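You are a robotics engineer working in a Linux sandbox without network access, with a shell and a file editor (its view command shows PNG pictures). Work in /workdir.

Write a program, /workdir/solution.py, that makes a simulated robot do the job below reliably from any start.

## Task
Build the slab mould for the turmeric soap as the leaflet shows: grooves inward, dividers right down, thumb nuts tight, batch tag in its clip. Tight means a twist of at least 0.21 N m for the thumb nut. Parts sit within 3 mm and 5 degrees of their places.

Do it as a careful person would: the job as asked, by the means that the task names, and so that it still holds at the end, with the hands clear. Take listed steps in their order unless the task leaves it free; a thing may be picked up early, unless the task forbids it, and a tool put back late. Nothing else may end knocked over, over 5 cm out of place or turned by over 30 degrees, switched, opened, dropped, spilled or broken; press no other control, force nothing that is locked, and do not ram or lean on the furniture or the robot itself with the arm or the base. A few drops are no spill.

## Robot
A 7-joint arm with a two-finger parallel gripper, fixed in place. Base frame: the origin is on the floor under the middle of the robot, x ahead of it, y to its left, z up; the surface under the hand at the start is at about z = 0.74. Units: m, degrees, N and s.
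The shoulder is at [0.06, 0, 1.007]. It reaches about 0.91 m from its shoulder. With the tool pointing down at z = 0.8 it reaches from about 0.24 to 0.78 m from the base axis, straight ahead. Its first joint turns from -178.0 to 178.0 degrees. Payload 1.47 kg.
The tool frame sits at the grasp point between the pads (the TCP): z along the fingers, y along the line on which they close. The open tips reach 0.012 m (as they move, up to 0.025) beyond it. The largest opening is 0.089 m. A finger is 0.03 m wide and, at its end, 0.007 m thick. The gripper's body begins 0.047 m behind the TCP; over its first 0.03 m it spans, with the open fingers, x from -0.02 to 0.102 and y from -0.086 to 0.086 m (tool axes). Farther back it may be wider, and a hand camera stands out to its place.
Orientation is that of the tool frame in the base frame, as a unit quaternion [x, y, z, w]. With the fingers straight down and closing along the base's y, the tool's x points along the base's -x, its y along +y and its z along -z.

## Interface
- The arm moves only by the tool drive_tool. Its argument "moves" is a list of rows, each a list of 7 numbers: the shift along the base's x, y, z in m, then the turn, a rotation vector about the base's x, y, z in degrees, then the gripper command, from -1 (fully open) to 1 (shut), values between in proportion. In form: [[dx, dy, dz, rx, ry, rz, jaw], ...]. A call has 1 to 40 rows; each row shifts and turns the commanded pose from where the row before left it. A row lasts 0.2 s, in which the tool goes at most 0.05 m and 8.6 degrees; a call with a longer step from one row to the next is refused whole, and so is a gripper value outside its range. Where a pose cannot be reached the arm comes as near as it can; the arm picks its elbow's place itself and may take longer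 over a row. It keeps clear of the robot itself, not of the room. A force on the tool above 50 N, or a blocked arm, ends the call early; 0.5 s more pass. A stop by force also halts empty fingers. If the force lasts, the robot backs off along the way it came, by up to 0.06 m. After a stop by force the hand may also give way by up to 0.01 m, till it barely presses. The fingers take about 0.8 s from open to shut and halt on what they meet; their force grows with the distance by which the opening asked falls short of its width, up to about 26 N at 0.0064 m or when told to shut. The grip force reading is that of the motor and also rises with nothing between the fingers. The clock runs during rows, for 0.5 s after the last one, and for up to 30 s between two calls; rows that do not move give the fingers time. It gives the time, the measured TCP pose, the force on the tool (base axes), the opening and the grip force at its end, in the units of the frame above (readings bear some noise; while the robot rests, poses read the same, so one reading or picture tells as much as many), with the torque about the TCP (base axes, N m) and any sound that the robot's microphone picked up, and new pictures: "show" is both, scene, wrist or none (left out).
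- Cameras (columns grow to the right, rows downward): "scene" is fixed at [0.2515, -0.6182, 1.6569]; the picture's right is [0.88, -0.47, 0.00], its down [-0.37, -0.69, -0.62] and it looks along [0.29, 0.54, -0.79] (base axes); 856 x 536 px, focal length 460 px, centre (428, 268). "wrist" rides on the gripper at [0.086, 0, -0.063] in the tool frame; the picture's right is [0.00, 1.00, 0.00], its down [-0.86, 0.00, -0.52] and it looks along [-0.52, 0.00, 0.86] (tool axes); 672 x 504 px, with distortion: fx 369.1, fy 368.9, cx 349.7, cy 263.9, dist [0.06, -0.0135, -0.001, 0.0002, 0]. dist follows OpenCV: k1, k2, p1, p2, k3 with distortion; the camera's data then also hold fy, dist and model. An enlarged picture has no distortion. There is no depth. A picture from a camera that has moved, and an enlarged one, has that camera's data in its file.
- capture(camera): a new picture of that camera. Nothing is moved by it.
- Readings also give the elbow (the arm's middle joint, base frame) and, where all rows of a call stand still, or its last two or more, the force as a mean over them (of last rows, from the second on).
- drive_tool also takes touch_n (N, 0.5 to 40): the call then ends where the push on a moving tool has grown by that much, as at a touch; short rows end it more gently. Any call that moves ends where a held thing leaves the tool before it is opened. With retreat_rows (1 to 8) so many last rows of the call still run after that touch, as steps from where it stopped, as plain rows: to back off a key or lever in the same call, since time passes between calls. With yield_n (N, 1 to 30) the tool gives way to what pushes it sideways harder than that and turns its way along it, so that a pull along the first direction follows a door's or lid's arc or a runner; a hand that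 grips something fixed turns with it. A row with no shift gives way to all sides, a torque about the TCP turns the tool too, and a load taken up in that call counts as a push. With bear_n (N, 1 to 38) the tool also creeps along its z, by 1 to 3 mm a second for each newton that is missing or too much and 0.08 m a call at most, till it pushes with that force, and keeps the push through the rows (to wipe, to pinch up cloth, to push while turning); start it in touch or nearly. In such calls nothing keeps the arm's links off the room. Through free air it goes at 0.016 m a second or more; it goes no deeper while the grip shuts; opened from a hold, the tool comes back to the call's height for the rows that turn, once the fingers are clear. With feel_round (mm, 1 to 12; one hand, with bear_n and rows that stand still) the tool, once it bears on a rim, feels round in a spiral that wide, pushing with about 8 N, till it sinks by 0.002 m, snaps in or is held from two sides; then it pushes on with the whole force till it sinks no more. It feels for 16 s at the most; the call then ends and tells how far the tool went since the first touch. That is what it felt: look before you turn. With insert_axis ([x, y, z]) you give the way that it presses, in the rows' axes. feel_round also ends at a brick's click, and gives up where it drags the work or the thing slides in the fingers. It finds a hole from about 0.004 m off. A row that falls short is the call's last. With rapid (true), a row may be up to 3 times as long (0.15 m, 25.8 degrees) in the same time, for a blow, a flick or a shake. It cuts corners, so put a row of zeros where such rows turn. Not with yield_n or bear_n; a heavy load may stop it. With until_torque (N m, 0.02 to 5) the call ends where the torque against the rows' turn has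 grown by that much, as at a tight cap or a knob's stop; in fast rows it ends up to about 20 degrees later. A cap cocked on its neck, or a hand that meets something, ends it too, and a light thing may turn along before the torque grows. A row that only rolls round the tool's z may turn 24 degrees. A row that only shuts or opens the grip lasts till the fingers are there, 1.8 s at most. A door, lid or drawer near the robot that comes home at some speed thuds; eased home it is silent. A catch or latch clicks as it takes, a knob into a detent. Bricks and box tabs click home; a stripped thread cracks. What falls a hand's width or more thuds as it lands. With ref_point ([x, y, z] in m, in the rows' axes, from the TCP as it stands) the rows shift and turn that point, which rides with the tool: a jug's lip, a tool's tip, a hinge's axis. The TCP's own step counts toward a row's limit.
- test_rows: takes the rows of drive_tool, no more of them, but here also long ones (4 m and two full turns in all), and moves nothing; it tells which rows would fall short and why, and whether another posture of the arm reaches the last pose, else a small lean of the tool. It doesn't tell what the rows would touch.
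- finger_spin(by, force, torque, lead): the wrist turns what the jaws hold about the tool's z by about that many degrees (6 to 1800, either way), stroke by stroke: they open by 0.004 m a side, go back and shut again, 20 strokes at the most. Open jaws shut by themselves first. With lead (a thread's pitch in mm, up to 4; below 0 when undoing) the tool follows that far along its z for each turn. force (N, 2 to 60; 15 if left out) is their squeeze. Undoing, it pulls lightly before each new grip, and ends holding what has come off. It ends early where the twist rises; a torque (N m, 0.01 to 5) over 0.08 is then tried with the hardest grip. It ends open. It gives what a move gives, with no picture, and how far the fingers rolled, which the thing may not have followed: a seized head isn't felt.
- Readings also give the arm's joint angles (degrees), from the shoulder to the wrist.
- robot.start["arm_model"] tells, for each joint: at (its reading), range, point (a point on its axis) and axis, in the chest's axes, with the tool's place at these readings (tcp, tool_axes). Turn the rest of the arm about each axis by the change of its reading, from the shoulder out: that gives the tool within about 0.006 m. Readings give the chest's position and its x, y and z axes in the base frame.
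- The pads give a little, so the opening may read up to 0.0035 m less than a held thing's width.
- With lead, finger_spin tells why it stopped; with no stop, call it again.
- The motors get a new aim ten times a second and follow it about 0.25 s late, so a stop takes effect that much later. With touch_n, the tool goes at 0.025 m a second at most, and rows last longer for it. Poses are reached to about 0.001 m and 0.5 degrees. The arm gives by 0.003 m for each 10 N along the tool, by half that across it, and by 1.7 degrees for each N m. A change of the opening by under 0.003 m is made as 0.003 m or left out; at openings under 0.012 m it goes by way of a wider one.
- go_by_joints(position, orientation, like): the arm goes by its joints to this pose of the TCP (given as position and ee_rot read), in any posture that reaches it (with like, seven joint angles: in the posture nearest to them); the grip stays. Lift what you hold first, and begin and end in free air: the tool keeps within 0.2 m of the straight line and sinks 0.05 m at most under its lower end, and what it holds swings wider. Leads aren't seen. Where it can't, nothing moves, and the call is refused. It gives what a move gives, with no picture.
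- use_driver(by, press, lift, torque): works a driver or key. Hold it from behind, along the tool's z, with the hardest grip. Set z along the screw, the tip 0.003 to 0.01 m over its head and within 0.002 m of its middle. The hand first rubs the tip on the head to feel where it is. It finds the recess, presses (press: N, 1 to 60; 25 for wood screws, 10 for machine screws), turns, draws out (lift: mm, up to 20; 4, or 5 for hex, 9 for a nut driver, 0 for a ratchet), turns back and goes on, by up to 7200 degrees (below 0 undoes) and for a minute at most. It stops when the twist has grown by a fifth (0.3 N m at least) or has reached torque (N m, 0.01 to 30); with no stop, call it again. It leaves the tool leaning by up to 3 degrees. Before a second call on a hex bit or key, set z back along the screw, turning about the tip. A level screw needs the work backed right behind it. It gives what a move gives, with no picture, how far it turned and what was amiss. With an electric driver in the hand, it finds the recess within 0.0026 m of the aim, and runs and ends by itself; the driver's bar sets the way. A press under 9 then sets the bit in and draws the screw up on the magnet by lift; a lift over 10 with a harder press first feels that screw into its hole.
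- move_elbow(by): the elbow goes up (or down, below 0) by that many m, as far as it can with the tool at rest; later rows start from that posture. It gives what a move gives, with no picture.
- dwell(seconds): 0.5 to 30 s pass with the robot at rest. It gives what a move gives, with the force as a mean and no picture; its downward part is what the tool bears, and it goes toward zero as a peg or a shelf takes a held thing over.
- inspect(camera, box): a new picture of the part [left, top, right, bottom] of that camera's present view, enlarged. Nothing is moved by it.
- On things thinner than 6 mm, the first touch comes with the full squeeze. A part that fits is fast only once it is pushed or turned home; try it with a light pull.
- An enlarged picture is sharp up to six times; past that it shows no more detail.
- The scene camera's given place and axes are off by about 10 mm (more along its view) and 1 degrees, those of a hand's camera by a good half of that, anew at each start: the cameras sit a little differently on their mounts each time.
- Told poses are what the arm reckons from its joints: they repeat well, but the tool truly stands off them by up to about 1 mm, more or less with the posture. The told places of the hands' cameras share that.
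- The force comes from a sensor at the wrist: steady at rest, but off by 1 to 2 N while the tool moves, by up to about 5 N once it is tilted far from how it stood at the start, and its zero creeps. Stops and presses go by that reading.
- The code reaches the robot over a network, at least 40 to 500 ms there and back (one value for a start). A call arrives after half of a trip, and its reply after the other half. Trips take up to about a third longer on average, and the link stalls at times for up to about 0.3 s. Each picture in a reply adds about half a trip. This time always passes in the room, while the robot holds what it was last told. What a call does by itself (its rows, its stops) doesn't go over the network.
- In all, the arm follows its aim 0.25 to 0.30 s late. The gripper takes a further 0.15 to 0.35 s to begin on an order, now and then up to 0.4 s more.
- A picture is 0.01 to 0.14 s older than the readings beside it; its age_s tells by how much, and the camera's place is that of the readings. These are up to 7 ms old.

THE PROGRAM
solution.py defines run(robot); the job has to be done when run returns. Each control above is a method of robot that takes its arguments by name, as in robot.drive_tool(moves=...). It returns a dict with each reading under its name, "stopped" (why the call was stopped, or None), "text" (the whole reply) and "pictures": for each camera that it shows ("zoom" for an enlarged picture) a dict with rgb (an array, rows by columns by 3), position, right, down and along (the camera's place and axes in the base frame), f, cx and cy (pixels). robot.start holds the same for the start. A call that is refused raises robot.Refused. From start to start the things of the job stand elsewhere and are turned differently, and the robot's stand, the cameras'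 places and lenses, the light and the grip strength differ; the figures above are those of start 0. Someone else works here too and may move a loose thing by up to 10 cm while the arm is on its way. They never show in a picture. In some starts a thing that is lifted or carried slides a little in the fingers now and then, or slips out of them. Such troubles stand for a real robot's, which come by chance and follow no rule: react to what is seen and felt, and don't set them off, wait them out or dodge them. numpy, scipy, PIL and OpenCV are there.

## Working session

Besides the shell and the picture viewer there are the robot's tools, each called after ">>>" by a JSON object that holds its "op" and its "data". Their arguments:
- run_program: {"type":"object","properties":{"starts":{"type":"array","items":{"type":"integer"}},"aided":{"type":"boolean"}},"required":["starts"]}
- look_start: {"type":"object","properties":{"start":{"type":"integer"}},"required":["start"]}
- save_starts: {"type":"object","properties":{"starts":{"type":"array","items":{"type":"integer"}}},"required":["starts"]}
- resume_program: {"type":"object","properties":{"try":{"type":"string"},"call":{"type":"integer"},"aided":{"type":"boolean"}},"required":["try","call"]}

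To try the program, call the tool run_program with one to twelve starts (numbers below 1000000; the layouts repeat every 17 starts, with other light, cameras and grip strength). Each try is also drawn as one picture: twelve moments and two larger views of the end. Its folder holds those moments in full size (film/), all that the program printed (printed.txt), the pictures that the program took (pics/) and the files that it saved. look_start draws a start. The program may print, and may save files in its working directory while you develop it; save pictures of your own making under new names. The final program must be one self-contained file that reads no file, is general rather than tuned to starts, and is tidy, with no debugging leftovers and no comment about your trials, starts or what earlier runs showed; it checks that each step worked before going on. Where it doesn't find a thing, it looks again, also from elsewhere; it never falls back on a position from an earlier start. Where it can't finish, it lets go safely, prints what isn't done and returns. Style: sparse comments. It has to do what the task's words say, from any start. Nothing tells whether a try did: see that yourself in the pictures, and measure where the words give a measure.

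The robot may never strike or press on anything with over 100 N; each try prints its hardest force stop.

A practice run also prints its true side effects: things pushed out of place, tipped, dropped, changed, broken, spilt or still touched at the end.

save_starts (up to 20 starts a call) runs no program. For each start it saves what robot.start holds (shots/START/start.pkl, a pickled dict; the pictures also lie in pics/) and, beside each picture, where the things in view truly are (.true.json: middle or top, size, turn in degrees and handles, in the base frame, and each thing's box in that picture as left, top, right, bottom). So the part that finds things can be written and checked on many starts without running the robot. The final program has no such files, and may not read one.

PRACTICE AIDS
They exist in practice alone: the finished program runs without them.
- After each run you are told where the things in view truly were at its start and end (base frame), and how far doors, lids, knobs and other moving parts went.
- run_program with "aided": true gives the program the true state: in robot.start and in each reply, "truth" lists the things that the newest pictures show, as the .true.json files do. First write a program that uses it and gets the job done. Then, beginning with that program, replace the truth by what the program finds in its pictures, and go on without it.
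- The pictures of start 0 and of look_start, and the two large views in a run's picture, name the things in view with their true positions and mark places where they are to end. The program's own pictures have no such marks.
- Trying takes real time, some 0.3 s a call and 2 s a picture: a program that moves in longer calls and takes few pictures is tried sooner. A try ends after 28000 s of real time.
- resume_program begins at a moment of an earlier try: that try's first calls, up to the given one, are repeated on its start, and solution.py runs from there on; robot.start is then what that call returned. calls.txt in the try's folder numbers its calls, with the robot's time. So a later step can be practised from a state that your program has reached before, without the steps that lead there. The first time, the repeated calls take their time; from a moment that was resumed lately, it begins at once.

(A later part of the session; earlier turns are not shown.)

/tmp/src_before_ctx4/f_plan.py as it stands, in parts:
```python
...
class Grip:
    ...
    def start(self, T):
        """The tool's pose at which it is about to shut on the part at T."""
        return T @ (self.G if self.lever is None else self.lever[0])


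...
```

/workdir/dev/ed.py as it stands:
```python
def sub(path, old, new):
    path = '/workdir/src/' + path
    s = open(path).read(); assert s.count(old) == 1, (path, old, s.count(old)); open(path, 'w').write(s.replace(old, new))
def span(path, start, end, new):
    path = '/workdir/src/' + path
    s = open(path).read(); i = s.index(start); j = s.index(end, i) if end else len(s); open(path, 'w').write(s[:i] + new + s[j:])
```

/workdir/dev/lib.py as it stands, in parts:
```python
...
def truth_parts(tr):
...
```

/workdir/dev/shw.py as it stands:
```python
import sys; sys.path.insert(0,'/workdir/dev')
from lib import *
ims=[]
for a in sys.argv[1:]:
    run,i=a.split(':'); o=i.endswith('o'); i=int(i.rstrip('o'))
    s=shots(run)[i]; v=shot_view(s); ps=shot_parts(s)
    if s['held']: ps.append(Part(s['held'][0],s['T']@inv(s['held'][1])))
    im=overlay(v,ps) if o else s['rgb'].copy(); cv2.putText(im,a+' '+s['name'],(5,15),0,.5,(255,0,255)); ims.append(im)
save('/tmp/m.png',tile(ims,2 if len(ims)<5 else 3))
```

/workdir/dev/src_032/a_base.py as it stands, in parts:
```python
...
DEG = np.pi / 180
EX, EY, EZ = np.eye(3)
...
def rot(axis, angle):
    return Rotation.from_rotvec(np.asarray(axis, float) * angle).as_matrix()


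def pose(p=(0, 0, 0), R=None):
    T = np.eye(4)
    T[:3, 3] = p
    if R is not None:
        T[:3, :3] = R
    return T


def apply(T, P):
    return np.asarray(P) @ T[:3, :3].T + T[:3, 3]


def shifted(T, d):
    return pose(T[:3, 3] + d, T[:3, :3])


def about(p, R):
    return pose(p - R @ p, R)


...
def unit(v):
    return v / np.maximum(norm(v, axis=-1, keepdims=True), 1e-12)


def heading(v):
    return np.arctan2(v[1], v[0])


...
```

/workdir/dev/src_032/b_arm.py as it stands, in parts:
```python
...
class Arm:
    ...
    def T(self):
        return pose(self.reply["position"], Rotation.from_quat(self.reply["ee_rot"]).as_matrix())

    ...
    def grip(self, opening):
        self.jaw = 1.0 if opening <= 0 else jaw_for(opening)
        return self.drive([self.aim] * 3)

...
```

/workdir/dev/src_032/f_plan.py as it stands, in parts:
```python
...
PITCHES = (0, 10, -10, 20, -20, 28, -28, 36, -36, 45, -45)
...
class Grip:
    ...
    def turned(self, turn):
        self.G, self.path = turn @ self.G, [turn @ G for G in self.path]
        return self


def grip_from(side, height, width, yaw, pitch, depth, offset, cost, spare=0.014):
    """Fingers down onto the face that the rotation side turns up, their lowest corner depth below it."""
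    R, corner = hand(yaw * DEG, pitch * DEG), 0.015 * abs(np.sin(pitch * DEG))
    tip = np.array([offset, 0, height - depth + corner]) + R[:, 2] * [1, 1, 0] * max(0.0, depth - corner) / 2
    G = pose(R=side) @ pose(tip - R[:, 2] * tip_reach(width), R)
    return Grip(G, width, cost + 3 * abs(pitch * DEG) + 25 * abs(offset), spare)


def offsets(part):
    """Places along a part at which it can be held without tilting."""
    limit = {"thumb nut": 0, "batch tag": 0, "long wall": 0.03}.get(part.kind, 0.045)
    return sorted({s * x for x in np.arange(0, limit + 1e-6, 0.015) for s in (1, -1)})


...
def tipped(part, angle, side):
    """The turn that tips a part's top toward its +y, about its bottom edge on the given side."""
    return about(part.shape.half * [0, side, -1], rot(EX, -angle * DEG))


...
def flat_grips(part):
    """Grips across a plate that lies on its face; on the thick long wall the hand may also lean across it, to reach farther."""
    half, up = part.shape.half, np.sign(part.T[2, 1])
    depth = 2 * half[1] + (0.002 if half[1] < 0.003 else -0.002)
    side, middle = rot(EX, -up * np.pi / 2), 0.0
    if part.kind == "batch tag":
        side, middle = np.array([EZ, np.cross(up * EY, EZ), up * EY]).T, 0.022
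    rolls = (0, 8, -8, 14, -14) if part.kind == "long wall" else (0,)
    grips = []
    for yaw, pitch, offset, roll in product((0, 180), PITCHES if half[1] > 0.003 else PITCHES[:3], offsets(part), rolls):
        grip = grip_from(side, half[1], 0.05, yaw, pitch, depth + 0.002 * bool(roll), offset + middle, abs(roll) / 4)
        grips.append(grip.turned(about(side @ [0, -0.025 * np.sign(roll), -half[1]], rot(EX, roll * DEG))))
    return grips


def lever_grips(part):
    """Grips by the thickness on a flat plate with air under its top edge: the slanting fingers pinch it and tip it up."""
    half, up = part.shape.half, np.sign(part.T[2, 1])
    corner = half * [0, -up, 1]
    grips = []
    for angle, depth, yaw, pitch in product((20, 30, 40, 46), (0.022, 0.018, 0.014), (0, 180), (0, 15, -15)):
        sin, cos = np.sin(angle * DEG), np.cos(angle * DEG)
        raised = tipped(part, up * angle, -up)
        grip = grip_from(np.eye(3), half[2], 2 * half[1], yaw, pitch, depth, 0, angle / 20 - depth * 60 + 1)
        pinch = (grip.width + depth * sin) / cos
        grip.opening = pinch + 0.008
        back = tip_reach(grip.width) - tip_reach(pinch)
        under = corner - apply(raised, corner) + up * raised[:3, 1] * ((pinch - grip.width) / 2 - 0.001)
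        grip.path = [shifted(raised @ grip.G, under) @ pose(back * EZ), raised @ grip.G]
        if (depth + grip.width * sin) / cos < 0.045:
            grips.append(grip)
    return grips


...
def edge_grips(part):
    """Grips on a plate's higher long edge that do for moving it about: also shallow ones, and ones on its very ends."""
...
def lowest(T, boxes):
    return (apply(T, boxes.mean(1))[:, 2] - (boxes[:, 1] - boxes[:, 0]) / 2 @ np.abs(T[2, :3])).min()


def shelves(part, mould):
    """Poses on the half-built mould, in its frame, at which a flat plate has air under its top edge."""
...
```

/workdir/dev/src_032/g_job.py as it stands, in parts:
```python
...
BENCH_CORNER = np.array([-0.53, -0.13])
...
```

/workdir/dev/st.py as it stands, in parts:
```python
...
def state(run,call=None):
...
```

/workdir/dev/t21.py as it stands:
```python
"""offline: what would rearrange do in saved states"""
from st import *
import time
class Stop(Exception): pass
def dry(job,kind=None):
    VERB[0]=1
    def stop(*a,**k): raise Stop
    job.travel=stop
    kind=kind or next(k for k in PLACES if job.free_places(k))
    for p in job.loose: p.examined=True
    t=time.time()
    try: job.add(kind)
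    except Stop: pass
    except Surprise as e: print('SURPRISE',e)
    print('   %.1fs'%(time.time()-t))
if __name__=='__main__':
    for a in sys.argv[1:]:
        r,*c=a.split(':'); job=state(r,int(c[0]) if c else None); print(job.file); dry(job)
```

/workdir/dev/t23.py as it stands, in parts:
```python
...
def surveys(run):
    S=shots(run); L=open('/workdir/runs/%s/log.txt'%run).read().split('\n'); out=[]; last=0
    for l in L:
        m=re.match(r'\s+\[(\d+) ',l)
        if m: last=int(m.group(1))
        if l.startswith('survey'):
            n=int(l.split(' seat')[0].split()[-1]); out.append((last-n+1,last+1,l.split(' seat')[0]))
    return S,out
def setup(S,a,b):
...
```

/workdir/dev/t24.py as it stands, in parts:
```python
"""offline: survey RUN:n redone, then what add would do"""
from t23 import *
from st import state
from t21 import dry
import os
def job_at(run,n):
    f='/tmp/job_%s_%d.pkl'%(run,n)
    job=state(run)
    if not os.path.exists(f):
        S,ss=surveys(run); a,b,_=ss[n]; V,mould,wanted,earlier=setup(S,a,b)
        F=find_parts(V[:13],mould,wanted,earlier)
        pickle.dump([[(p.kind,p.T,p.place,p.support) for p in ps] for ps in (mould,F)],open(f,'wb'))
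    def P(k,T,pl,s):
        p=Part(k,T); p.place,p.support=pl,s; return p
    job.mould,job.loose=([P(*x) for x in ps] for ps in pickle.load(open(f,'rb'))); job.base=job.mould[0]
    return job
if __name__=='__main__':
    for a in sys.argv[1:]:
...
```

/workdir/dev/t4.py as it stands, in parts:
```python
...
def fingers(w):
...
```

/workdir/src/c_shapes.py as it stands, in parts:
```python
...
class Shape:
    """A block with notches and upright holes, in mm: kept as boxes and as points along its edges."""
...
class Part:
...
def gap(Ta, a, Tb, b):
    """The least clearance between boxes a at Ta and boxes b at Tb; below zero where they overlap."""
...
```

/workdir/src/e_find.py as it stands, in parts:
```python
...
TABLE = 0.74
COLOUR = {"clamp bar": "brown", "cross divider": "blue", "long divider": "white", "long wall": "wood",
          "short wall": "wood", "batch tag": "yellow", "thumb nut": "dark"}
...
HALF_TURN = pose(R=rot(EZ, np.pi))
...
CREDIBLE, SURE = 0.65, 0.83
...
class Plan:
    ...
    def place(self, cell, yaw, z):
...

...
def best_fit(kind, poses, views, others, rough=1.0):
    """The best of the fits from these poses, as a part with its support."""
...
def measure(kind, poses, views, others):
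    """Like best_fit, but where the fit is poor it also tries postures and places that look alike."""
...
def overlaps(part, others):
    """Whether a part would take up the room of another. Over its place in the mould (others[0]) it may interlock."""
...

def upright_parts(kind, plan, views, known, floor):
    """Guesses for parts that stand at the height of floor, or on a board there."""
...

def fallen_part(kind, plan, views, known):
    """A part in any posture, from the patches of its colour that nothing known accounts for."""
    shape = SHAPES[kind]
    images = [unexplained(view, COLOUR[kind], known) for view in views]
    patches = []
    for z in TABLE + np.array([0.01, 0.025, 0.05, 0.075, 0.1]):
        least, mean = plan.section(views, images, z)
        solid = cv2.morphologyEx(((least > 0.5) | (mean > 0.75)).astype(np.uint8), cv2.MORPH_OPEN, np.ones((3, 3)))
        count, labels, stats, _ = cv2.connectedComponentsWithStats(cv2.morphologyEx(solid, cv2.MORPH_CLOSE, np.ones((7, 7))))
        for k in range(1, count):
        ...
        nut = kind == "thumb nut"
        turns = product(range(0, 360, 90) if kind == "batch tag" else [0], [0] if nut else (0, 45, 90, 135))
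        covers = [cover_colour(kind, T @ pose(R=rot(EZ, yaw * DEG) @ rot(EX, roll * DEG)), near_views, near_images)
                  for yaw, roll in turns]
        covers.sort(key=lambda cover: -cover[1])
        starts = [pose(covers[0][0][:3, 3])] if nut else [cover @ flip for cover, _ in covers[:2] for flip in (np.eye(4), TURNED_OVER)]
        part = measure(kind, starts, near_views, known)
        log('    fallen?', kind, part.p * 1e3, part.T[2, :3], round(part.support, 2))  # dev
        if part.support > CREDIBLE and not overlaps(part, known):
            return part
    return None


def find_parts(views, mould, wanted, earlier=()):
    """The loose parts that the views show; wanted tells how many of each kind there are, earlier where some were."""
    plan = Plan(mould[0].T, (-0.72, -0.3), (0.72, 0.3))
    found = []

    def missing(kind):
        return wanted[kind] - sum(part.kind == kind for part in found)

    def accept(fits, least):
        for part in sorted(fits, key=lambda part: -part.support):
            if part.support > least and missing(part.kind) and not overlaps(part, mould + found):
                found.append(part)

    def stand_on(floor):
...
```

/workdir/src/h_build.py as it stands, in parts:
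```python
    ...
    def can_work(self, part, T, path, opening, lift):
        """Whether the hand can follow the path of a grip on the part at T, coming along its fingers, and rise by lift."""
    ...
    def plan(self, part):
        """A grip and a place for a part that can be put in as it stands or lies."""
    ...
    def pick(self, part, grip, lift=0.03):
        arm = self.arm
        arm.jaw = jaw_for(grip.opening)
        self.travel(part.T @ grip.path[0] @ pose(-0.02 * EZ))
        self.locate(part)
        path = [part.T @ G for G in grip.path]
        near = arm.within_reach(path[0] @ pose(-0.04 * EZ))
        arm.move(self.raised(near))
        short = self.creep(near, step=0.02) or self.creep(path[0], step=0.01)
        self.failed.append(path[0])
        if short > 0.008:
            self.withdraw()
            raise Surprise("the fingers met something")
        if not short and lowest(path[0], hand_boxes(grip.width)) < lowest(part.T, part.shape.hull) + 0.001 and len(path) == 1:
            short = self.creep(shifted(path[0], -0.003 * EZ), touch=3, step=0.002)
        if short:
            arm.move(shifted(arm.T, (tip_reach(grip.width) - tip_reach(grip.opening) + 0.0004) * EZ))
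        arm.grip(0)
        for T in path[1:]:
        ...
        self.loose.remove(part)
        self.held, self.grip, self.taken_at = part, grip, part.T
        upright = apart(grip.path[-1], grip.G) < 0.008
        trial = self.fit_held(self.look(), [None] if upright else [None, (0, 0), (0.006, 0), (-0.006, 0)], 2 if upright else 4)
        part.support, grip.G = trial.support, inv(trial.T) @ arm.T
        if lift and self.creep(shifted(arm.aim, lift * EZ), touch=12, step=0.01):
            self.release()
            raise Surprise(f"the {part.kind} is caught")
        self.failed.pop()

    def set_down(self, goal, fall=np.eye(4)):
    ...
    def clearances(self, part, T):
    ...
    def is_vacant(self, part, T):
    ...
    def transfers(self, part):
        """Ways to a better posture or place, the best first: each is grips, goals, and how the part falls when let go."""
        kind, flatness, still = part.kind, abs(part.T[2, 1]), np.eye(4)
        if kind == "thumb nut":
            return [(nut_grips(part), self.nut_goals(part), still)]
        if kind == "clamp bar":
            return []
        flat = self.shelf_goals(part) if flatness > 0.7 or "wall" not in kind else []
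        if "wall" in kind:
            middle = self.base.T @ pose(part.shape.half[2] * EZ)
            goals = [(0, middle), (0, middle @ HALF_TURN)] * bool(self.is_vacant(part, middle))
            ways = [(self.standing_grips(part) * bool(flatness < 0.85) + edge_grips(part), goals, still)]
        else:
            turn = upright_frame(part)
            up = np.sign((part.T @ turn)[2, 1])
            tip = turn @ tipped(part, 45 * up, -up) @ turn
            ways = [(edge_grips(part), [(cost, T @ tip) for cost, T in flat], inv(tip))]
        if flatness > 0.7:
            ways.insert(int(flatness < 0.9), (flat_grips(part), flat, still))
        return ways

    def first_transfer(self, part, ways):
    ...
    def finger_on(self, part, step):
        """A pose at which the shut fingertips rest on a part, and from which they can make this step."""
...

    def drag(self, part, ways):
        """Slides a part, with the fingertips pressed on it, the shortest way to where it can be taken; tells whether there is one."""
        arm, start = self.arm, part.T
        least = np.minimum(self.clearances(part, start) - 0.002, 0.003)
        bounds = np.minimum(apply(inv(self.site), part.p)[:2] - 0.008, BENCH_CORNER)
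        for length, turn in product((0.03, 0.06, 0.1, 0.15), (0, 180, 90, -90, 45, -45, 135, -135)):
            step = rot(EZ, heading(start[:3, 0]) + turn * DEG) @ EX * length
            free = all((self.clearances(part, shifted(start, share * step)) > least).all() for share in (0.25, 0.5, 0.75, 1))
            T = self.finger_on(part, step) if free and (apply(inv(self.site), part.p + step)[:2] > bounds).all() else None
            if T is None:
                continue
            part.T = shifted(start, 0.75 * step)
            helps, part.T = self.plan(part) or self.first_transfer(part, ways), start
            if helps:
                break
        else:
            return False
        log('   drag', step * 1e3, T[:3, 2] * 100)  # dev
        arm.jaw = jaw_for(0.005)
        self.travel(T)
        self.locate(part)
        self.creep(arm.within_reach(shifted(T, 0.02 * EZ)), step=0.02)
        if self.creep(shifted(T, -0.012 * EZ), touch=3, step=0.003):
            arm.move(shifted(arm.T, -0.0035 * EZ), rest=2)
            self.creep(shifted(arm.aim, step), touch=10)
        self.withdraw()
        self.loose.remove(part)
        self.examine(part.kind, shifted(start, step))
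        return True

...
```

View /tmp/m.png

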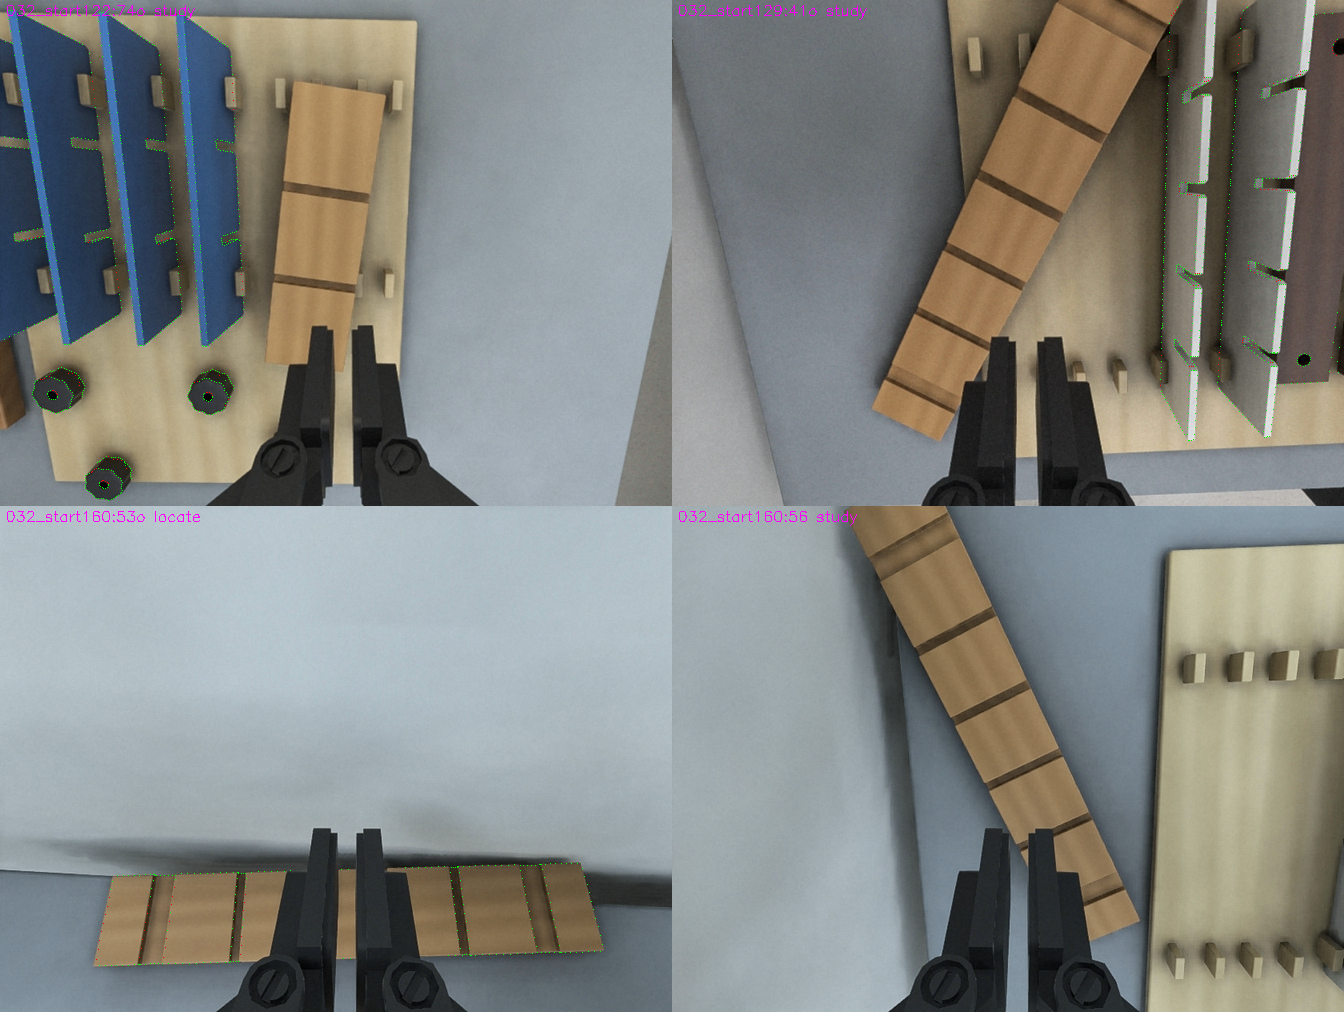

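```bash
cd /workdir/dev; python - <<'E'
from ed import *
sub('e_find.py','''def fallen_part(kind, plan, views, known):
    """A part in any posture, from the patches of its colour that nothing known accounts for."""''','''def fallen_parts(kind, plan, views, known):
    """Fits in any posture, one by one, to the patches of a kind's colour that nothing known accounts for."""''')
sub('e_find.py','''        if part.support > CREDIBLE and not overlaps(part, known):
            return part
    return None
''','''        yield part
''')
span('e_find.py','''    found = []

    def missing''',None,'''    fits, found = [], []

    def missing(kind):
        return wanted[kind] - sum(part.kind == kind for part in found)

    def accept(new, least=SURE - 0.05):
        fits.extend(new)
        for part in sorted(fits, key=lambda part: -part.support):
            if part.support > least and missing(part.kind) and not overlaps(part, mould + found):
                found.append(part)

    accept([best_fit(part.kind, [part.T], views, mould + [other for other in earlier if norm(other.p - part.p) > 0.01], 0.5)
            for part in earlier])
    for floor in (TABLE, TABLE + 0.066)[:1 + (len(mould) > 2)]:
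        for kind in filter(missing, COLOUR):
            guesses = upright_parts(kind, plan, views, mould + found, floor)
            accept([measure(kind, [guess.T] + [guess.T @ HALF_TURN] * ("wall" in kind), views,
                            mould + found + [other for other in guesses if other is not guess]) for guess in guesses])
    for kind in filter(missing, COLOUR):
        for part in fallen_parts(kind, plan, views, mould + found):
            accept([part])
            if not missing(kind):
                break
    accept([], CREDIBLE)
    # Parts that hide each other are made out better once the others are known.
    accept([best_fit(part.kind, [part.T], views, mould + found) for part in earlier
            if missing(part.kind) and not overlaps(part, mould + found)], CREDIBLE)
    return found
''')
sub('h_build.py','''        self.failed.append(path[0])
''','''        earlier_failures, self.failed = self.failed, self.failed + [path[0], path[0] @ HALF_TURN]
''')
sub('h_build.py','''        self.failed.pop()
''','''        self.failed = earlier_failures
''')
E
(python t23.py 032_start122 032_start125 032_start127 032_start129 > /tmp/o1.txt 2>&1 &  python t23.py 032_start134:1,2,3,4,5,6 032_start135 032_start155 032_start160 > /tmp/o2.txt 2>&1 ; wait); cat /tmp/o1.txt /tmp/o2.txt | grep -v "^   " | cut -c1-150
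```

```text
Still running in the background as job /tmp/bash_jobs.1000/1017618b999f (pid 5437).
```

```bash
cat /tmp/bash_jobs.1000/1017618b999f/stdout | sed 's/032_start//; s/shots [0-9-]* //'
```

```text
122 1 want 16 was 14 [] now 16 16 cb66 cb66 33s
122 2 want 14 was 14 ['sw68'] now 14 14 cd79 18s
122 3 want 14 was 14 ['sw67'] now 14 14  13s
122 4 want 14 was 14 [] now 14 14  14s
122 5 want 12 was 12 [] now 12 12  12s
122 6 want 10 was 9 [] now 10 10  5s
122 7 want 8 was 7 [] now 8 8  7s
122 8 want 8 was 7 [] now 8 8  8s
122 9 want 8 was 7 [] now 8 8  4s
122 10 want 8 was 7 [] now 8 8  5s
122 11 want 8 was 7 [] now 8 8  6s
125 1 want 17 was 17 [] now 17 17  18s
125 2 want 16 was 16 [] now 16 16  4s
125 3 want 16 was 16 [] now 16 16  5s
125 4 want 16 was 16 [] now 16 16  4s
125 5 want 16 was 16 [] now 16 16  4s
125 6 want 16 was 16 [] now 16 16  5s
125 7 want 16 was 16 [] now 16 16  6s
125 8 want 14 was 14 [] now 14 14  12s
125 9 want 13 was 11 [] now 13 13 cb69 25s
125 10 want 8 was 8 [] now 8 8  12s
125 11 want 6 was 6 [] now 6 6  3s
125 12 want 4 was 4 [] now 4 4  15s
125 13 want 3 was 3 [] now 3 3  9s
125 14 want 1 was 1 [] now 1 1  9s
125 15 want 1 was 1 [] now 1 1  8s
125 16 want 1 was 1 [] now 1 1  0s
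127 1 want 17 was 16 [] now 17 17 cb69 33s
127 2 want 15 was 15 ['sw76'] now 15 15 sw77 31s
127 3 want 15 was 15 [] now 15 15  8s
127 4 want 15 was 15 [] now 15 15  8s
127 5 want 15 was 15 ['cd81'] now 15 15 cd81 9s
127 6 want 15 was 15 ['cd80'] now 15 15  13s
127 7 want 13 was 12 ['cb81'] now 13 13 cb81 24s
127 8 want 11 was 11 [] now 11 11  13s
127 9 want 7 was 7 [] now 7 7  4s
127 10 want 6 was 6 [] now 6 6  3s
127 11 want 5 was 4 [] now 4 4  98s
127 12 want 2 was 1 [] now 2 1  76s
129 1 want 16 was 16 ['lw67'] now 16 16  23s
129 2 want 16 was 16 ['lw66'] now 16 16  24s
129 3 want 16 was 16 ['lw67'] now 16 16  21s
129 4 want 16 was 16 [] now 16 16  37s
129 5 want 14 was 14 [] now 14 14  11s
129 6 want 13 was 12 ['cb80'] now 13 13 cb80 19s
129 7 want 8 was 8 [] now 8 8  4s
129 8 want 7 was 7 [] now 7 7  4s
129 9 want 5 was 5 [] now 5 5  8s
129 10 want 1 was 1 [] now 1 1  9s
129 11 want 1 was 1 ['bt75'] now 1 1  19s
129 12 want 1 was 0 [] now 0 0  71s
129 13 want 1 was 1 [] now 1 1  24s
134 1 want 16 was 14 [] now 16 16 cb75 29s
134 2 want 14 was 14 [] now 14 14  13s
134 3 want 12 was 11 ['cb72'] now 12 12 cb72 cb72 28s
134 4 want 11 was 11 [] now 11 11  5s
134 5 want 9 was 9 [] now 9 9  10s
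134 6 want 8 was 8 [] now 8 8  1s
135 1 want 15 was 14 ['sw70'] now 14 15  27s
135 2 want 15 was 14 ['sw70'] now 14 15  26s
135 3 want 15 was 14 ['sw76'] now 14 15  24s
135 4 want 15 was 14 ['sw77'] now 15 15 sw78 17s
135 5 want 15 was 14 ['sw77'] now 14 14  26s
135 6 want 15 was 15 [] now 14 14  29s
135 7 want 12 was 12 [] now 12 12  21s
135 8 want 8 was 8 [] now 8 8  7s
135 9 want 7 was 6 [] now 7 7  7s
135 10 want 6 was 5 [] now 5 5  11s
135 11 want 6 was 5 [] now 5 5  11s
135 12 want 6 was 5 [] now 5 5  10s
135 13 want 6 was 5 [] now 5 5  10s
135 14 want 6 was 5 [] now 5 5  11s
155 1 want 16 was 16 [] now 16 16  15s
155 2 want 15 was 15 ['sw79'] now 15 15  28s
155 3 want 12 was 10 [] now 12 12 tn83 26s
155 4 want 11 was 11 [] now 11 11 tn81 5s
155 5 want 10 was 10 ['tn81'] now 10 10 tn83 8s
155 6 want 8 was 8 [] now 8 8  2s
155 7 want 8 was 8 [] now 8 8  11s
155 8 want 6 was 6 [] now 6 6  3s
155 9 want 2 was 1 [] now 1 1  100s
155 10 want 2 was 1 [] now 1 1  88s
160 1 want 17 was 17 [] now 17 17  16s
160 2 want 16 was 16 [] now 16 16  16s
160 3 want 16 was 16 [] now 16 16  14s
160 4 want 16 was 16 [] now 15 15  7s
160 5 want 14 was 12 [] now 14 14 cd78 18s
160 6 want 13 was 13 ['cb79'] now 13 13 cb79 cb78 10s
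160 7 want 8 was 8 [] now 8 8  4s
160 8 want 7 was 6 [] now 7 7  7s
160 9 want 7 was 7 [] now 7 7  8s
```

```bash
cd /workdir/dev; cat > /tmp/a.py <<'E'
import sys; sys.path.insert(0,'/workdir/dev')
from t23 import *
for run,n in (('032_start122',1),('032_start134',3),('032_start127',1),('032_start160',4),('032_start135',6)):
    S,ss=surveys(run); a,b,_=ss[n]; V,mould,wanted,earlier=setup(S,a,b)
    F=find_parts(V[:10],mould,wanted,earlier)
    tr=[t for s in S[a:b] for t in truth_parts(s['truth'] or [])]
    print(run,n,{k:w-sum(p.kind==k for p in F) for k,w in wanted.items() if w!=sum(p.kind==k for p in F)})
    for p in F:
        c=[t for t in tr if t.kind==p.kind]
        if not c or p.kind=='thumb nut': continue
        t=min(c,key=lambda t:norm(t.p-p.p))
        if p.support<SURE or norm(t.p-p.p)>.004: print('   ',p.kind,'%.2f'%p.support,(p.p-t.p)*1e3,p.T[2,:3],t.tilt)
E
python /tmp/a.py; grep -n "^#\|SURPRISE\|^survey" ../runs/032_start160/log.txt | sed -n 1,18p | cut -c1-140
```

```text
032_start122 1 {}
    clamp bar 0.66 [-0.22  0.01 -0.21] [-0.01  0.03  1.  ] 0
    clamp bar 0.66 [ 0.43  1.74 -1.23] [0.02 0.01 1.  ] 0
032_start134 3 {}
    clamp bar 0.72 [-0.41 -0.88 -0.15] [-0.    0.02  1.  ] 0
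    clamp bar 0.72 [-0.75 -0.22 -0.3 ] [-0.    0.01  1.  ] 0
032_start127 1 {}
    clamp bar 0.69 [-0.24  0.31  0.66] [ 0.   -0.04  1.  ] 0
032_start160 4 {'long wall': 1}
032_start135 6 {'cross divider': 1}
    short wall 0.78 [-0.05 -8.9  -0.5 ] [0.01 0.07 1.  ] 23
21:survey lw95 lw94 sw94 cd94 cb94 cd93 sw93 tn93 tn93 cd93 cd92 tn92 tn92 ld90 ld90 bt90 cb89 10 seat [ 1.5 -0.2  0.1 -0.  -0.6 -0.4] cpu 4
23:# long wall [-523.6   45.8    6.4] [ -0.2  -0.3 100. ] cost 1.05 G [ 3.2 -0.  17.4] z [-34.2   0.  -94. ] 93s
29:# forced drop long wall 4
31:SURPRISE the part slipped out
44:survey lw95 sw95 sw94 cd93 tn93 cb92 cd92 cd92 ld92 tn92 bt92 tn91 cd91 tn90 ld90 cb89 lw94 10 seat [ 1.5 -0.2  0.1 -0.  -0.6 -0.4] cpu 6
50:# long wall [-375.    -9.    13.8] [ -0.2   0.1 100. ] cost 0.00 G [-0.  -0.  13.8] z [   0.    0. -100.] 235s
75:# rearrange long wall [(array([-576.6,   39.6,  -10. ]), array([ -0.1, 100. ,   1. ]))]
83:SURPRISE the fingers missed the long wall
96:survey sw95 sw94 cb93 cd93 bt93 tn92 cd92 cd92 tn92 cd92 tn91 tn91 ld90 ld90 cb89 lw92 10 seat [ 1.5 -0.2  0.1 -0.  -0.6 -0.4] cpu 77s me
102:# rearrange long wall [(array([-598.6,   39.2,   -9.5]), array([  0. , 100. ,   0.9]))]
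112:SURPRISE the long wall is not where it was thought to be
125:survey cb94 sw93 tn93 sw93 cd93 cd92 cd92 tn92 tn92 cd91 bt91 ld90 tn90 cb90 ld90 lw92 10 seat [ 1.5 -0.2  0.1 -0.  -0.6 -0.4] cpu 95s m
131:# rearrange long wall [(array([-547.6,   44.7,  -10.1]), array([  0. , 100. ,   0.1]))]
145:# long wall [ 55.5 -20.5  33. ] [-24.2  97.    0.5] cost 2.22 G [-0.  -0.  31.8] z [   0.    0. -100.] 562s
153:SURPRISE the part slipped out
165:survey cb94 sw94 sw93 lw93 cd93 tn93 cd93 tn92 tn92 cd92 tn92 cd92 ld91 bt91 ld91 cb90 10 seat [ 1.5 -0.2  0.1 -0.  -0.6 -0.4] cpu 102s 
167:# adopted long wall
175:# short wall [400.4  63.2  10.9] [  0.   -0.1 100. ] cost 0.00 G [ 0.   0.  13.8] z [   0.   -0. -100.] 648s
```

```bash
cd /workdir/dev; python t21.py 032_start134 2>&1 | cut -c1-200; grep -n "^survey" ../runs/032_start134/log.txt | tail -2 | cut -c1-60; grep -n "study" ../runs/032_start134/log.txt | tail -3; python st.py 032_start134
```

```text
/workdir/runs/032_start134/s1117.pkl
# rearrange cross divider [(array([184.68,  56.52, -13.12]), array([-0.08, 98.42, 17.7 ]))]
   shelves 1
SURPRISE there is no way to take the cross divider
   1.0s
665:survey tn92 tn92 tn92 cb92 cb91 cd91 bt89 tn89 10 seat [
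686:survey tn93 cb93 cb92 tn92 tn92 cd91 tn90 bt89 10 seat [
688:   [248 study 1760s]
689:   [249 study 1767s]
690:   [250 study 1770s]
/workdir/runs/032_start134/s1117.pkl site [0.52 0.16 0.76] -93 mould 9
  thumb nut      [347.5  -22.68  -3.31] yaw -2 zrow [0. 0. 1.] sup 0.93 r 0.52
  clamp bar      [-218.41    9.71   -5.94] yaw 95 zrow [-0.    0.01  1.  ] sup 0.93 r 0.66
  clamp bar      [-276.43    3.96   -5.94] yaw -87 zrow [ 0.   -0.01  1.  ] sup 0.92 r 0.70
  thumb nut      [ 254.45 -145.3   -11.06] yaw -12 zrow [0. 0. 1.] sup 0.92 r 0.37
  thumb nut      [230.06 -40.74  -3.13] yaw 1 zrow [0. 0. 1.] sup 0.92 r 0.47
  cross divider  [184.68  56.52 -13.12] yaw 90 zrow [-0.    0.98  0.18] sup 0.91 r 0.57
  thumb nut      [399.34 -91.6   -3.33] yaw 12 zrow [0. 0. 1.] sup 0.90 r 0.47
  batch tag      [443.22 -66.84  28.65] yaw 91 zrow [0. 0. 1.] sup 0.89 r 0.51
```

```bash
cd /workdir; python dev/shw.py 032_start134:248 032_start134:250; cat > /tmp/a.py <<'E'
import sys; sys.path.insert(0,'/workdir/dev')
from st import *
job=state('032_start134'); part=[p for p in job.loose if p.kind=='cross divider'][0]
print('shelves',len(shelves(part,job.mould)))
levers=sorted(lever_grips(part),key=lambda g:g.cost)
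for sh in shelves(part,job.mould):
    T=job.base.T@sh
    print(sh[:3,3]*1e3,sh[0,2],job.is_vacant(part,shifted(T,.012*EZ)),'%.1f'%(1e3*gap(T,part.shape.hull,job.base.T,job.base.shape.hull[1:])),sum(job.can_work(part,T,g.path,g.opening+.002,.03) for g in levers),sum(job.can_work(part,T,[g.G],g.width+.008,.03) for g in flat_grips(part)))
print([ (p.kind,p.place[:3,3]*1e3) for p in job.mould if p.kind=='cross divider'])
print('flat at start',sum(job.can_work(part,part.T,g.path,g.opening,.03) for g in flat_grips(part)),'edge',sum(job.can_work(part,part.T,g.path,g.opening,.03) for g in edge_grips(part)))
print(job.clearances(part,part.T)*1e3)
E
python /tmp/a.py
```

```text
shelves 26
[-66.   0.  52.] 1.0 True 40.0 0 20
[-66.   0.  52.] -1.0 True 40.0 0 20
[-55.   0.  52.] 1.0 True 51.0 0 0
[-55.   0.  52.] -1.0 True 51.0 0 0
[-44.   0.  52.] 1.0 True 62.0 0 20
[-44.   0.  52.] -1.0 True 62.0 0 20
[-33.   0.  52.] 1.0 True 73.0 0 20
[-33.   0.  52.] -1.0 True 73.0 4 20
[-22.   0.  52.] 1.0 True 84.0 0 20
[-22.   0.  52.] -1.0 True 84.0 0 20
[-11.   0.  52.] 1.0 True 95.0 0 0
[-11.   0.  52.] -1.0 True 95.0 0 0
[ 0.  0. 52.] 1.0 True 106.0 0 18
[ 0.  0. 52.] -1.0 True 106.0 0 18
[11.  0. 52.] 1.0 True 95.0 0 0
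[11.  0. 52.] -1.0 True 95.0 0 0
[22.  0. 52.] 1.0 True 84.0 0 14
[22.  0. 52.] -1.0 True 84.0 0 14
[33.  0. 52.] 1.0 True 73.0 0 0
[33.  0. 52.] -1.0 True 73.0 0 0
[44.  0. 52.] 1.0 True 62.0 0 9
[44.  0. 52.] -1.0 True 62.0 0 9
[55.  0. 52.] 1.0 True 51.0 0 0
[55.  0. 52.] -1.0 True 51.0 0 0
[66.  0. 52.] 1.0 True 40.0 0 9
[66.  0. 52.] -1.0 True 40.0 0 9
[('cross divider', array([66.,  0., 25.])), ('cross divider', array([22.,  0., 25.])), ('cross divider', array([-22.,   0.,  25.]))]
flat at start 0 edge 0
[ -0.09 142.41  54.67  17.4   40.35 268.74  49.18  49.45  92.82 136.68 180.73 124.06 355.69 416.49 102.68   6.66 173.83 232.33  31.06 789.32 169.91 543.12 129.94  89.2
  48.21 468.36 506.41   7.32 592.8  216.24 224.23]
```

View /tmp/m.png

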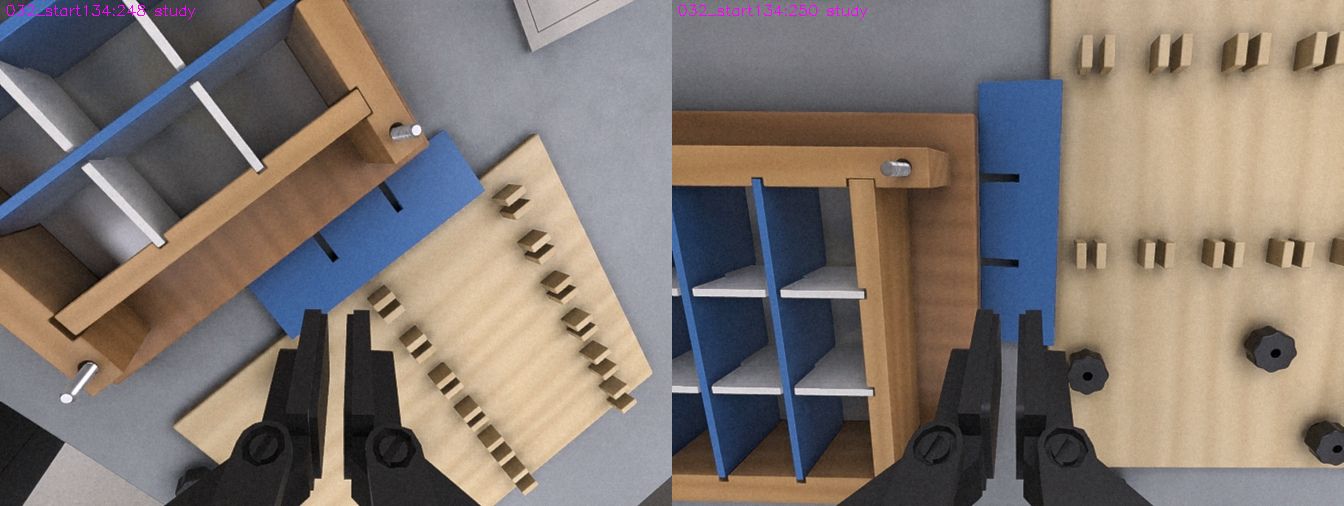

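```bash
cd /workdir/dev; python - <<'E'
from ed import *
sub('h_build.py','product((0.03, 0.06, 0.1, 0.15), (0, 180','product((0.03, 0.06, 0.1, 0.14, 0.17), (0, 180')
sub('h_build.py','part.T = shifted(start, 0.75 * step)','part.T = shifted(start, step * (1 - 0.01 / length))')
sub('h_build.py','''        if kind == "clamp bar":
            return []
''','''        if kind == "clamp bar":
            turn = pose(R=rot(EX, -np.sign(part.T[2, 1]) * np.pi / 2))
            plate = Part(kind, part.T @ turn, Shape((208, 12, 34)))
            tips = [turn @ tipped(plate, angle, np.sign(angle)) @ inv(turn) for angle in (45, -45)]
            return [([grip.turned(turn) for grip in edge_grips(plate)], [(0, T) for T in self.tilted_goals(tip)], tip) for tip in tips]
''')
E
grep -n "def tipped" -A3 ../src/f_plan.py; grep -n "turn = upright_frame(part)" -A5 ../src/h_build.py
```

```text
59:def tipped(part, angle, side):
60-    """The turn that tips a part's top toward its +y, about its bottom edge on the given side."""
61-    return about(part.shape.half * [0, side, -1], rot(EX, -angle * DEG))
62-
208:            turn = upright_frame(part)
209-            up = np.sign((part.T @ turn)[2, 1])
210-            tip = turn @ tipped(part, 45 * up, -up) @ turn
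211-            ways = [(edge_grips(part), [(cost, T @ tip) for cost, T in flat], inv(tip))]
212-        if flatness > 0.7:
213-            ways.insert(int(flatness < 0.9), (flat_grips(part), flat, still))
```

```bash
cd /workdir/dev; python - <<'E'
from ed import *
span('h_build.py','''        if kind == "clamp bar":
            turn =''','''        flat = self.shelf_goals''','''        if kind == "clamp bar":
            side = np.sign(part.T[2, 1])
            turn = pose(R=rot(EX, -side * np.pi / 2))
            plate = Part(kind, part.T @ turn, Shape((208, 12, 34)))
            tip = turn @ tipped(plate, -45 * side, side) @ inv(turn)
            goals = [(0, self.base.T @ pose(0.056 * EZ, rot(EZ, k * np.pi / 2)) @ tip) for k in range(4)]
            return [([grip.turned(turn) for grip in edge_grips(plate)], goals, inv(tip))]
''')
E
cat > /tmp/a.py <<'E'
import sys; sys.path.insert(0,'/workdir/dev')
from t24 import *
job=job_at('032_start135',9); job.loose=[p for p in job.loose if p.kind!='clamp bar' or p.T[2,2]<.9]; dry(job)
p=[p for p in job.loose if p.kind=='clamp bar'][0]; g,T,fall=job.first_transfer(p,job.transfers(p))
print(inv(job.base.T)@T, lowest(T,p.shape.hull), (T@fall)[2], (T@g.G)[:3,2],(p.T@g.G)[:3,2])
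E
python /tmp/a.py; python t21.py 032_start134 | cut -c1-200
```

```text
# rearrange clamp bar [(array([-184.1 ,   -9.25,    1.24]), array([  3.56, -98.48,  16.98]))]
   transfer cost 0.50 [  0.   -23.8    0.   -90.01  -0.    -0.  ] open 26 1
   0.1s
[[ 0.   -0.71 -0.71 -0.01]
 [ 1.    0.    0.    0.  ]
 [ 0.   -0.71  0.71  0.07]
 [ 0.    0.    0.    1.  ]] 0.8093592844959687 [-0.    0.    1.    0.82] [-0.02  0.71 -0.71] [ 0.02  0.17 -0.98]
/workdir/runs/032_start134/s1117.pkl
# rearrange cross divider [(array([184.68,  56.52, -13.12]), array([-0.08, 98.42, 17.7 ]))]
   shelves 1
SURPRISE there is no way to take the cross divider
   1.2s
```

```bash
cd /workdir/dev; cat > /tmp/a.py <<'E'
import sys; sys.path.insert(0,'/workdir/dev')
from st import *
job=state('032_start134'); part=[p for p in job.loose if p.kind=='cross divider'][0]; start=part.T
names=[o.kind for o in job.parts+job.room if o is not part]
least=np.minimum(job.clearances(part,start)-.002,.003); ways=job.transfers(part)
for L in (.03,.06,.1,.14,.17):
  for turn in (0,180):
    step=rot(EZ,heading(start[:3,0])+turn*DEG)@EX*L
    blocked={names[k] for s in (.25,.5,.75,1) for k in np.nonzero(job.clearances(part,shifted(start,s*step))<=least)[0]}
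    part.T=shifted(start,step*(1-.01/L))
    print(L,turn,apply(inv(job.site),part.p)*1e3,blocked,job.finger_on(part,step*0) is not None,[sum(job.can_work(part,part.T,g.path,g.opening,.03) for g in w[0]) for w in ways],job.first_transfer(part,ways) is not None); part.T=start
E
python /tmp/a.py
```

```text
0.03 0 [184.78  76.52 -13.09] {'leaflet'} True [0, np.int64(0)] False
0.03 180 [184.58  36.52 -13.16] set() True [0, np.int64(0)] False
0.06 0 [184.92 106.52 -13.04] {'leaflet'} True [0, np.int64(0)] False
0.06 180 [184.44   6.52 -13.21] set() True [0, np.int64(0)] False
0.1 0 [185.12 146.52 -12.97] {'leaflet'} True [0, np.int64(0)] False
0.1 180 [184.24 -33.48 -13.27] set() True [0, np.int64(0)] False
0.14 0 [185.31 186.52 -12.91] {'leaflet'} False [0, np.int64(0)] False
0.14 180 [184.05 -73.48 -13.34] set() True [0, np.int64(0)] False
0.17 0 [185.46 216.52 -12.86] {'leaflet'} False [0, np.int64(0)] False
0.17 180 [ 183.9  -103.48  -13.39] set() True [0, np.int64(0)] False
```

```bash
cd /workdir; sed -n 578,720p runs/032_start155/log.txt | grep -v "survey [0-9]*s\]\|refused\|STATE\|stop:\|overview\|  mould\|study\|lower\|register" | cut -c1-150
```

```text
survey bt95 cd95 cd94 tn93 tn92 cb92 cb92 tn86 tn81 cd92 10 seat [  2.7   2.1 -12.3   0.2  -0.3  -0.4] cpu 139s mem 198MB
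   examined 0.91 [-0.2  0.4 -0.2  0.   0.   0.1] [ -0.  -96.4  26.4]
# rearrange cross divider [(array([182.7,  20. ,  -4.2]), array([ -0. , -96.4,  26.4]))]
   shelves 11
# cross divider [311.9  35.4  13.4] [-0.  14.6 98.9] cost 0.00 G [ 0.   0.  13.8] z [   0.   -0. -100.] 1540s
   [178 locate 1544s]
   locate 0.89 87 [ 0.5 -0.3  0.   0.   0.   0.2]
   gripped 4.2 short 0.0
   [179 pick 1553s]
   in hand [90.3] 0.90 [ 0.2  0.1 -0.5  0.   0.  -0.1]
   [180 hover 1563s]
   in hand [86.8 86.7 83.1 44.8 37.2] 0.87 [ 0.4  0.   0.1 -0.   0.1 -0.1]
   load 0.3 0.03
   [181 height_left 1570s]
   in hand [87.8 86.1 73.3 76.1 36.1] 0.88 [-0.  -0.   0.1  0.   0.   0. ]
   left 44.2
   peck -0.5 0.06 [-0.3 -0.2 19.2]
   peck -0.4 0.02 [-0.5  0.2 18.7]
   left -0.3
   [183 confirm 1595s]
   check 0.97 197 [-0.8  0.3  0.1  0.1  0.1  0.4]
# rearrange cross divider [(array([182.7,  20. ,  -4.2]), array([ -0. , -96.4,  26.4]))]
   shelves 6
# cross divider [350.7  35.   13.5] [  0.1   0.  100. ] cost 0.00 G [ 0.   0.  13.8] z [   0.   -0. -100.] 1595s
   [184 locate 1601s]
   locate 0.94 98 [ 0.5 -0.2  0.1  0.   0.   0. ]
   gripped 4.2 short 0.0
   [185 pick 1610s]
   in hand [94.] 0.94 [ 0.   0.1  0.1  0.   0.  -0. ]
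   [186 hover 1619s]
   in hand [91.3 85.3 83.7 43.5 37.4] 0.91 [ 0.2 -0.   0.1  0.   0.  -0.1]
   load -0.2 0.03
   [187 height_left 1626s]
   in hand [92.5 88.3 79.  73.2 37.9] 0.93 [ 0.   0.1  0.   0.  -0.  -0.1]
   left 44.5
   peck -0.3 -0.05 [-0.1 -0.2 19. ]
   left 0.7
   [189 confirm 1646s]
   check 0.97 192 [-0.7  0.2  0.   0.   0.1  0.4]
# rearrange cross divider [(array([182.7,  20. ,  -4.2]), array([ -0. , -96.4,  26.4]))]
   shelves 1
# rearrange cross divider [(array([182.7,  20. ,  -4.2]), array([ -0. , -96.4,  26.4]))]
   shelves 1
SURPRISE there is no way to take the cross divider
survey bt96 tn93 tn92 cb92 cd92 cb92 tn85 tn84 10 seat [  2.7   2.1 -12.3   0.2  -0.3  -0.4] cpu 150s mem 198MB
   examined 0.91 [-0.2  0.3 -0.3 -0.1  0.1  0.1] [ -0.2 -96.5  26.2]
# rearrange cross divider [(array([182.8,  19.9,  -4.1]), array([ -0.2, -96.5,  26.2]))]
   shelves 1
   transfer cost 0.00 [  -0.   -18.4    0.    -0.  -127.3 -127.3] open 64 1
   [203 locate 1720s]
   locate 0.93 162 [ 0.1 -0.1  0.1  0.   0.  -0. ]
   gripped 49.0 short 5.7
   [204 pick 1732s]
   in hand [89.2] 0.89 [ 0.1 -0.1  0.1 -0.  -0.2 -0.1]
   DROPPED [564.4 -93.7 892. ]
SURPRISE the part slipped out
    fallen? cross divider [ 577.1 -103.9  812.2] [ 0. -1.  0.] 0.9
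survey bt95 tn93 tn92 cb92 cb91 tn86 tn84 cd90 10 seat [  2.7   2.1 -12.3   0.2  -0.3  -0.4] cpu 160s mem 198MB
   examined 0.90 [ 0.   1.  -0.1 -0.4  0.2  0.3] [   0.4 -100.     0.1]
# rearrange cross divider [(array([103.2,  19. ,  51.7]), array([   0.4, -100. ,    0.1]))]
   shelves 1
   transfer cost 1.27 [-33.6 -20.7   0.   10.7 122.1 122.1] open 64 1
   [218 locate 1816s]
   locate 0.91 184 [ 0.2 -0.3  0.3 -0.  -0.1 -0. ]
   gripped 50.5 short 0.0
   [219 pick 1824s]
   in hand [91.] 0.91 [ 0.4  0.3  0.  -0.  -0.2  0.7]
   examined 0.88 [-1.1  0.  -0.6 -0.3  0.1 -0. ] [   0.1 -100.    -0.6]
# cross divider [32.3  2.2 51.7] [   0.1 -100.    -0.6] cost 2.22 G [-0.  -0.  31.8] z [   0.    0. -100.] 1855s
   [223 locate 1860s]
   locate 0.93 174 [-0.  -0.2 -0.1  0.  -0.  -0. ]
   gripped 4.2 short 0.0
   [224 pick 1873s]
   in hand [86.6 89.5 78.  89.4] 0.95 [-0.4  0.1  6.6  0.  -0.3 -0. ]
   [225 hover 1882s]
   in hand [94.5 85.8 78.1 75.5 34.9] 0.94 [ 0.  -0.1 -0.   0.  -0.   0.1]
   load -0.1 -0.03
   [226 height_left 1888s]
```

```bash
cd /workdir/dev; python - <<'E'
from ed import *
span('f_plan.py','''    depth = 2 * half[1] + (0.002 if''','''def lever_grips''','''    side, middle = rot(EX, -up * np.pi / 2), 0.0
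    if part.kind == "batch tag":
        side, middle = np.array([EZ, np.cross(up * EY, EZ), up * EY]).T, 0.022
    pitches, beyond = (PITCHES, -0.002) if half[1] > 0.003 else (PITCHES[:3], 0.002)
    rolls = (0, 8, -8, 14, -14) if part.kind == "long wall" else (0,)
    grips = []
    for yaw, pitch, offset, roll, narrow in product((0, 180), pitches, offsets(part), rolls, (0, 1)):
        depth = 2 * half[1] + beyond + 0.002 * bool(roll) - 0.0015 * narrow
        grip = grip_from(side, half[1], 0.05, yaw, pitch, depth, offset + middle, abs(roll) / 4 + narrow, 0.014 - 0.006 * narrow)
        grips.append(grip.turned(about(side @ [0, -0.025 * np.sign(roll), -half[1]], rot(EX, roll * DEG))))
    return grips


''')
span('h_build.py','''    def drag(self, part, ways):''','''        log('   drag',''','''    def drags(self, part):
        """The free ways to slide a part, the shortest first: each is a step and the pose of the fingers."""
        least = np.minimum(self.clearances(part, part.T) - 0.002, 0.003)
        bounds = np.minimum(apply(inv(self.site), part.p)[:2] - 0.008, BENCH_CORNER)
        for length, turn in product((0.03, 0.06, 0.1, 0.14, 0.17), (0, 180, 90, -90, 45, -45, 135, -135)):
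            step = rot(EZ, heading(part.T[:3, 0]) + turn * DEG) @ EX * length
            free = all((self.clearances(part, shifted(part.T, share * step)) > least).all() for share in (0.25, 0.5, 0.75, 1))
            T = self.finger_on(part, step) if free and (apply(inv(self.site), part.p + step)[:2] > bounds).all() else None
            if T is not None:
                yield step, T

    def drag(self, part, ways):
        """Slides a part, with the fingertips pressed on it, to where it can be taken or else has the most room."""
        arm, start, options = self.arm, part.T, []
        for step, T in self.drags(part):
            part.T = shifted(start, step - 0.01 * unit(step))
            helps, part.T = bool(self.plan(part) or self.first_transfer(part, ways)), start
            options.append((helps + self.clearances(part, shifted(start, step)).min() + 0.05 * norm(step), step, T))
            if helps:
                break
        if not options:
            return False
        _, step, T = max(options, key=lambda option: option[0])
''')
E
python t21.py 032_start134 | cut -c1-200; grep -n "STATE" ../runs/032_start155/log.txt | awk -F: '$1>578 && $1<650' ; sed -n 1,400p ../src/h_build.py | grep -n "def drag(" -A32
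```

```text
/workdir/runs/032_start134/s1117.pkl
# rearrange cross divider [(array([184.68,  56.52, -13.12]), array([-0.08, 98.42, 17.7 ]))]
   shelves 1
   drag [-169.7    10.07    0.  ] [  -0.   -0. -100.]
   1.2s
579:STATE s887 call 887
612:STATE s929 call 929
640:STATE s958 call 958
247:    def drag(self, part, ways):
248-        """Slides a part, with the fingertips pressed on it, to where it can be taken or else has the most room."""
249-        arm, start, options = self.arm, part.T, []
250-        for step, T in self.drags(part):
251-            part.T = shifted(start, step - 0.01 * unit(step))
252-            helps, part.T = bool(self.plan(part) or self.first_transfer(part, ways)), start
253-            options.append((helps + self.clearances(part, shifted(start, step)).min() + 0.05 * norm(step), step, T))
254-            if helps:
255-                break
256-        if not options:
257-            return False
258-        _, step, T = max(options, key=lambda option: option[0])
259-        log('   drag', step * 1e3, T[:3, 2] * 100)  # dev
260-        arm.jaw = jaw_for(0.005)
261-        self.travel(T)
262-        self.locate(part)
263-        self.creep(arm.within_reach(shifted(T, 0.02 * EZ)), step=0.02)
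264-        if self.creep(shifted(T, -0.012 * EZ), touch=3, step=0.003):
265-            arm.move(shifted(arm.T, -0.0035 * EZ), rest=2)
266-            self.creep(shifted(arm.aim, step), touch=10)
267-        self.withdraw()
268-        self.loose.remove(part)
269-        self.examine(part.kind, shifted(start, step))
270-        return True
271-
272-    def rearrange(self, part):
273-        """Brings a part into a better posture or place; tells whether it could."""
274-        ways = self.transfers(part)
275-        transfer = self.first_transfer(part, ways)
276-        if transfer is None:
277-            return self.drag(part, ways)
278-        log('   transfer cost %.2f' % transfer[0].cost, mm(transfer[0].G), 'open %.0f' % (transfer[0].opening * 1e3), len(transfer[0].path))  # dev
279-        self.pick(part, transfer[0])
```

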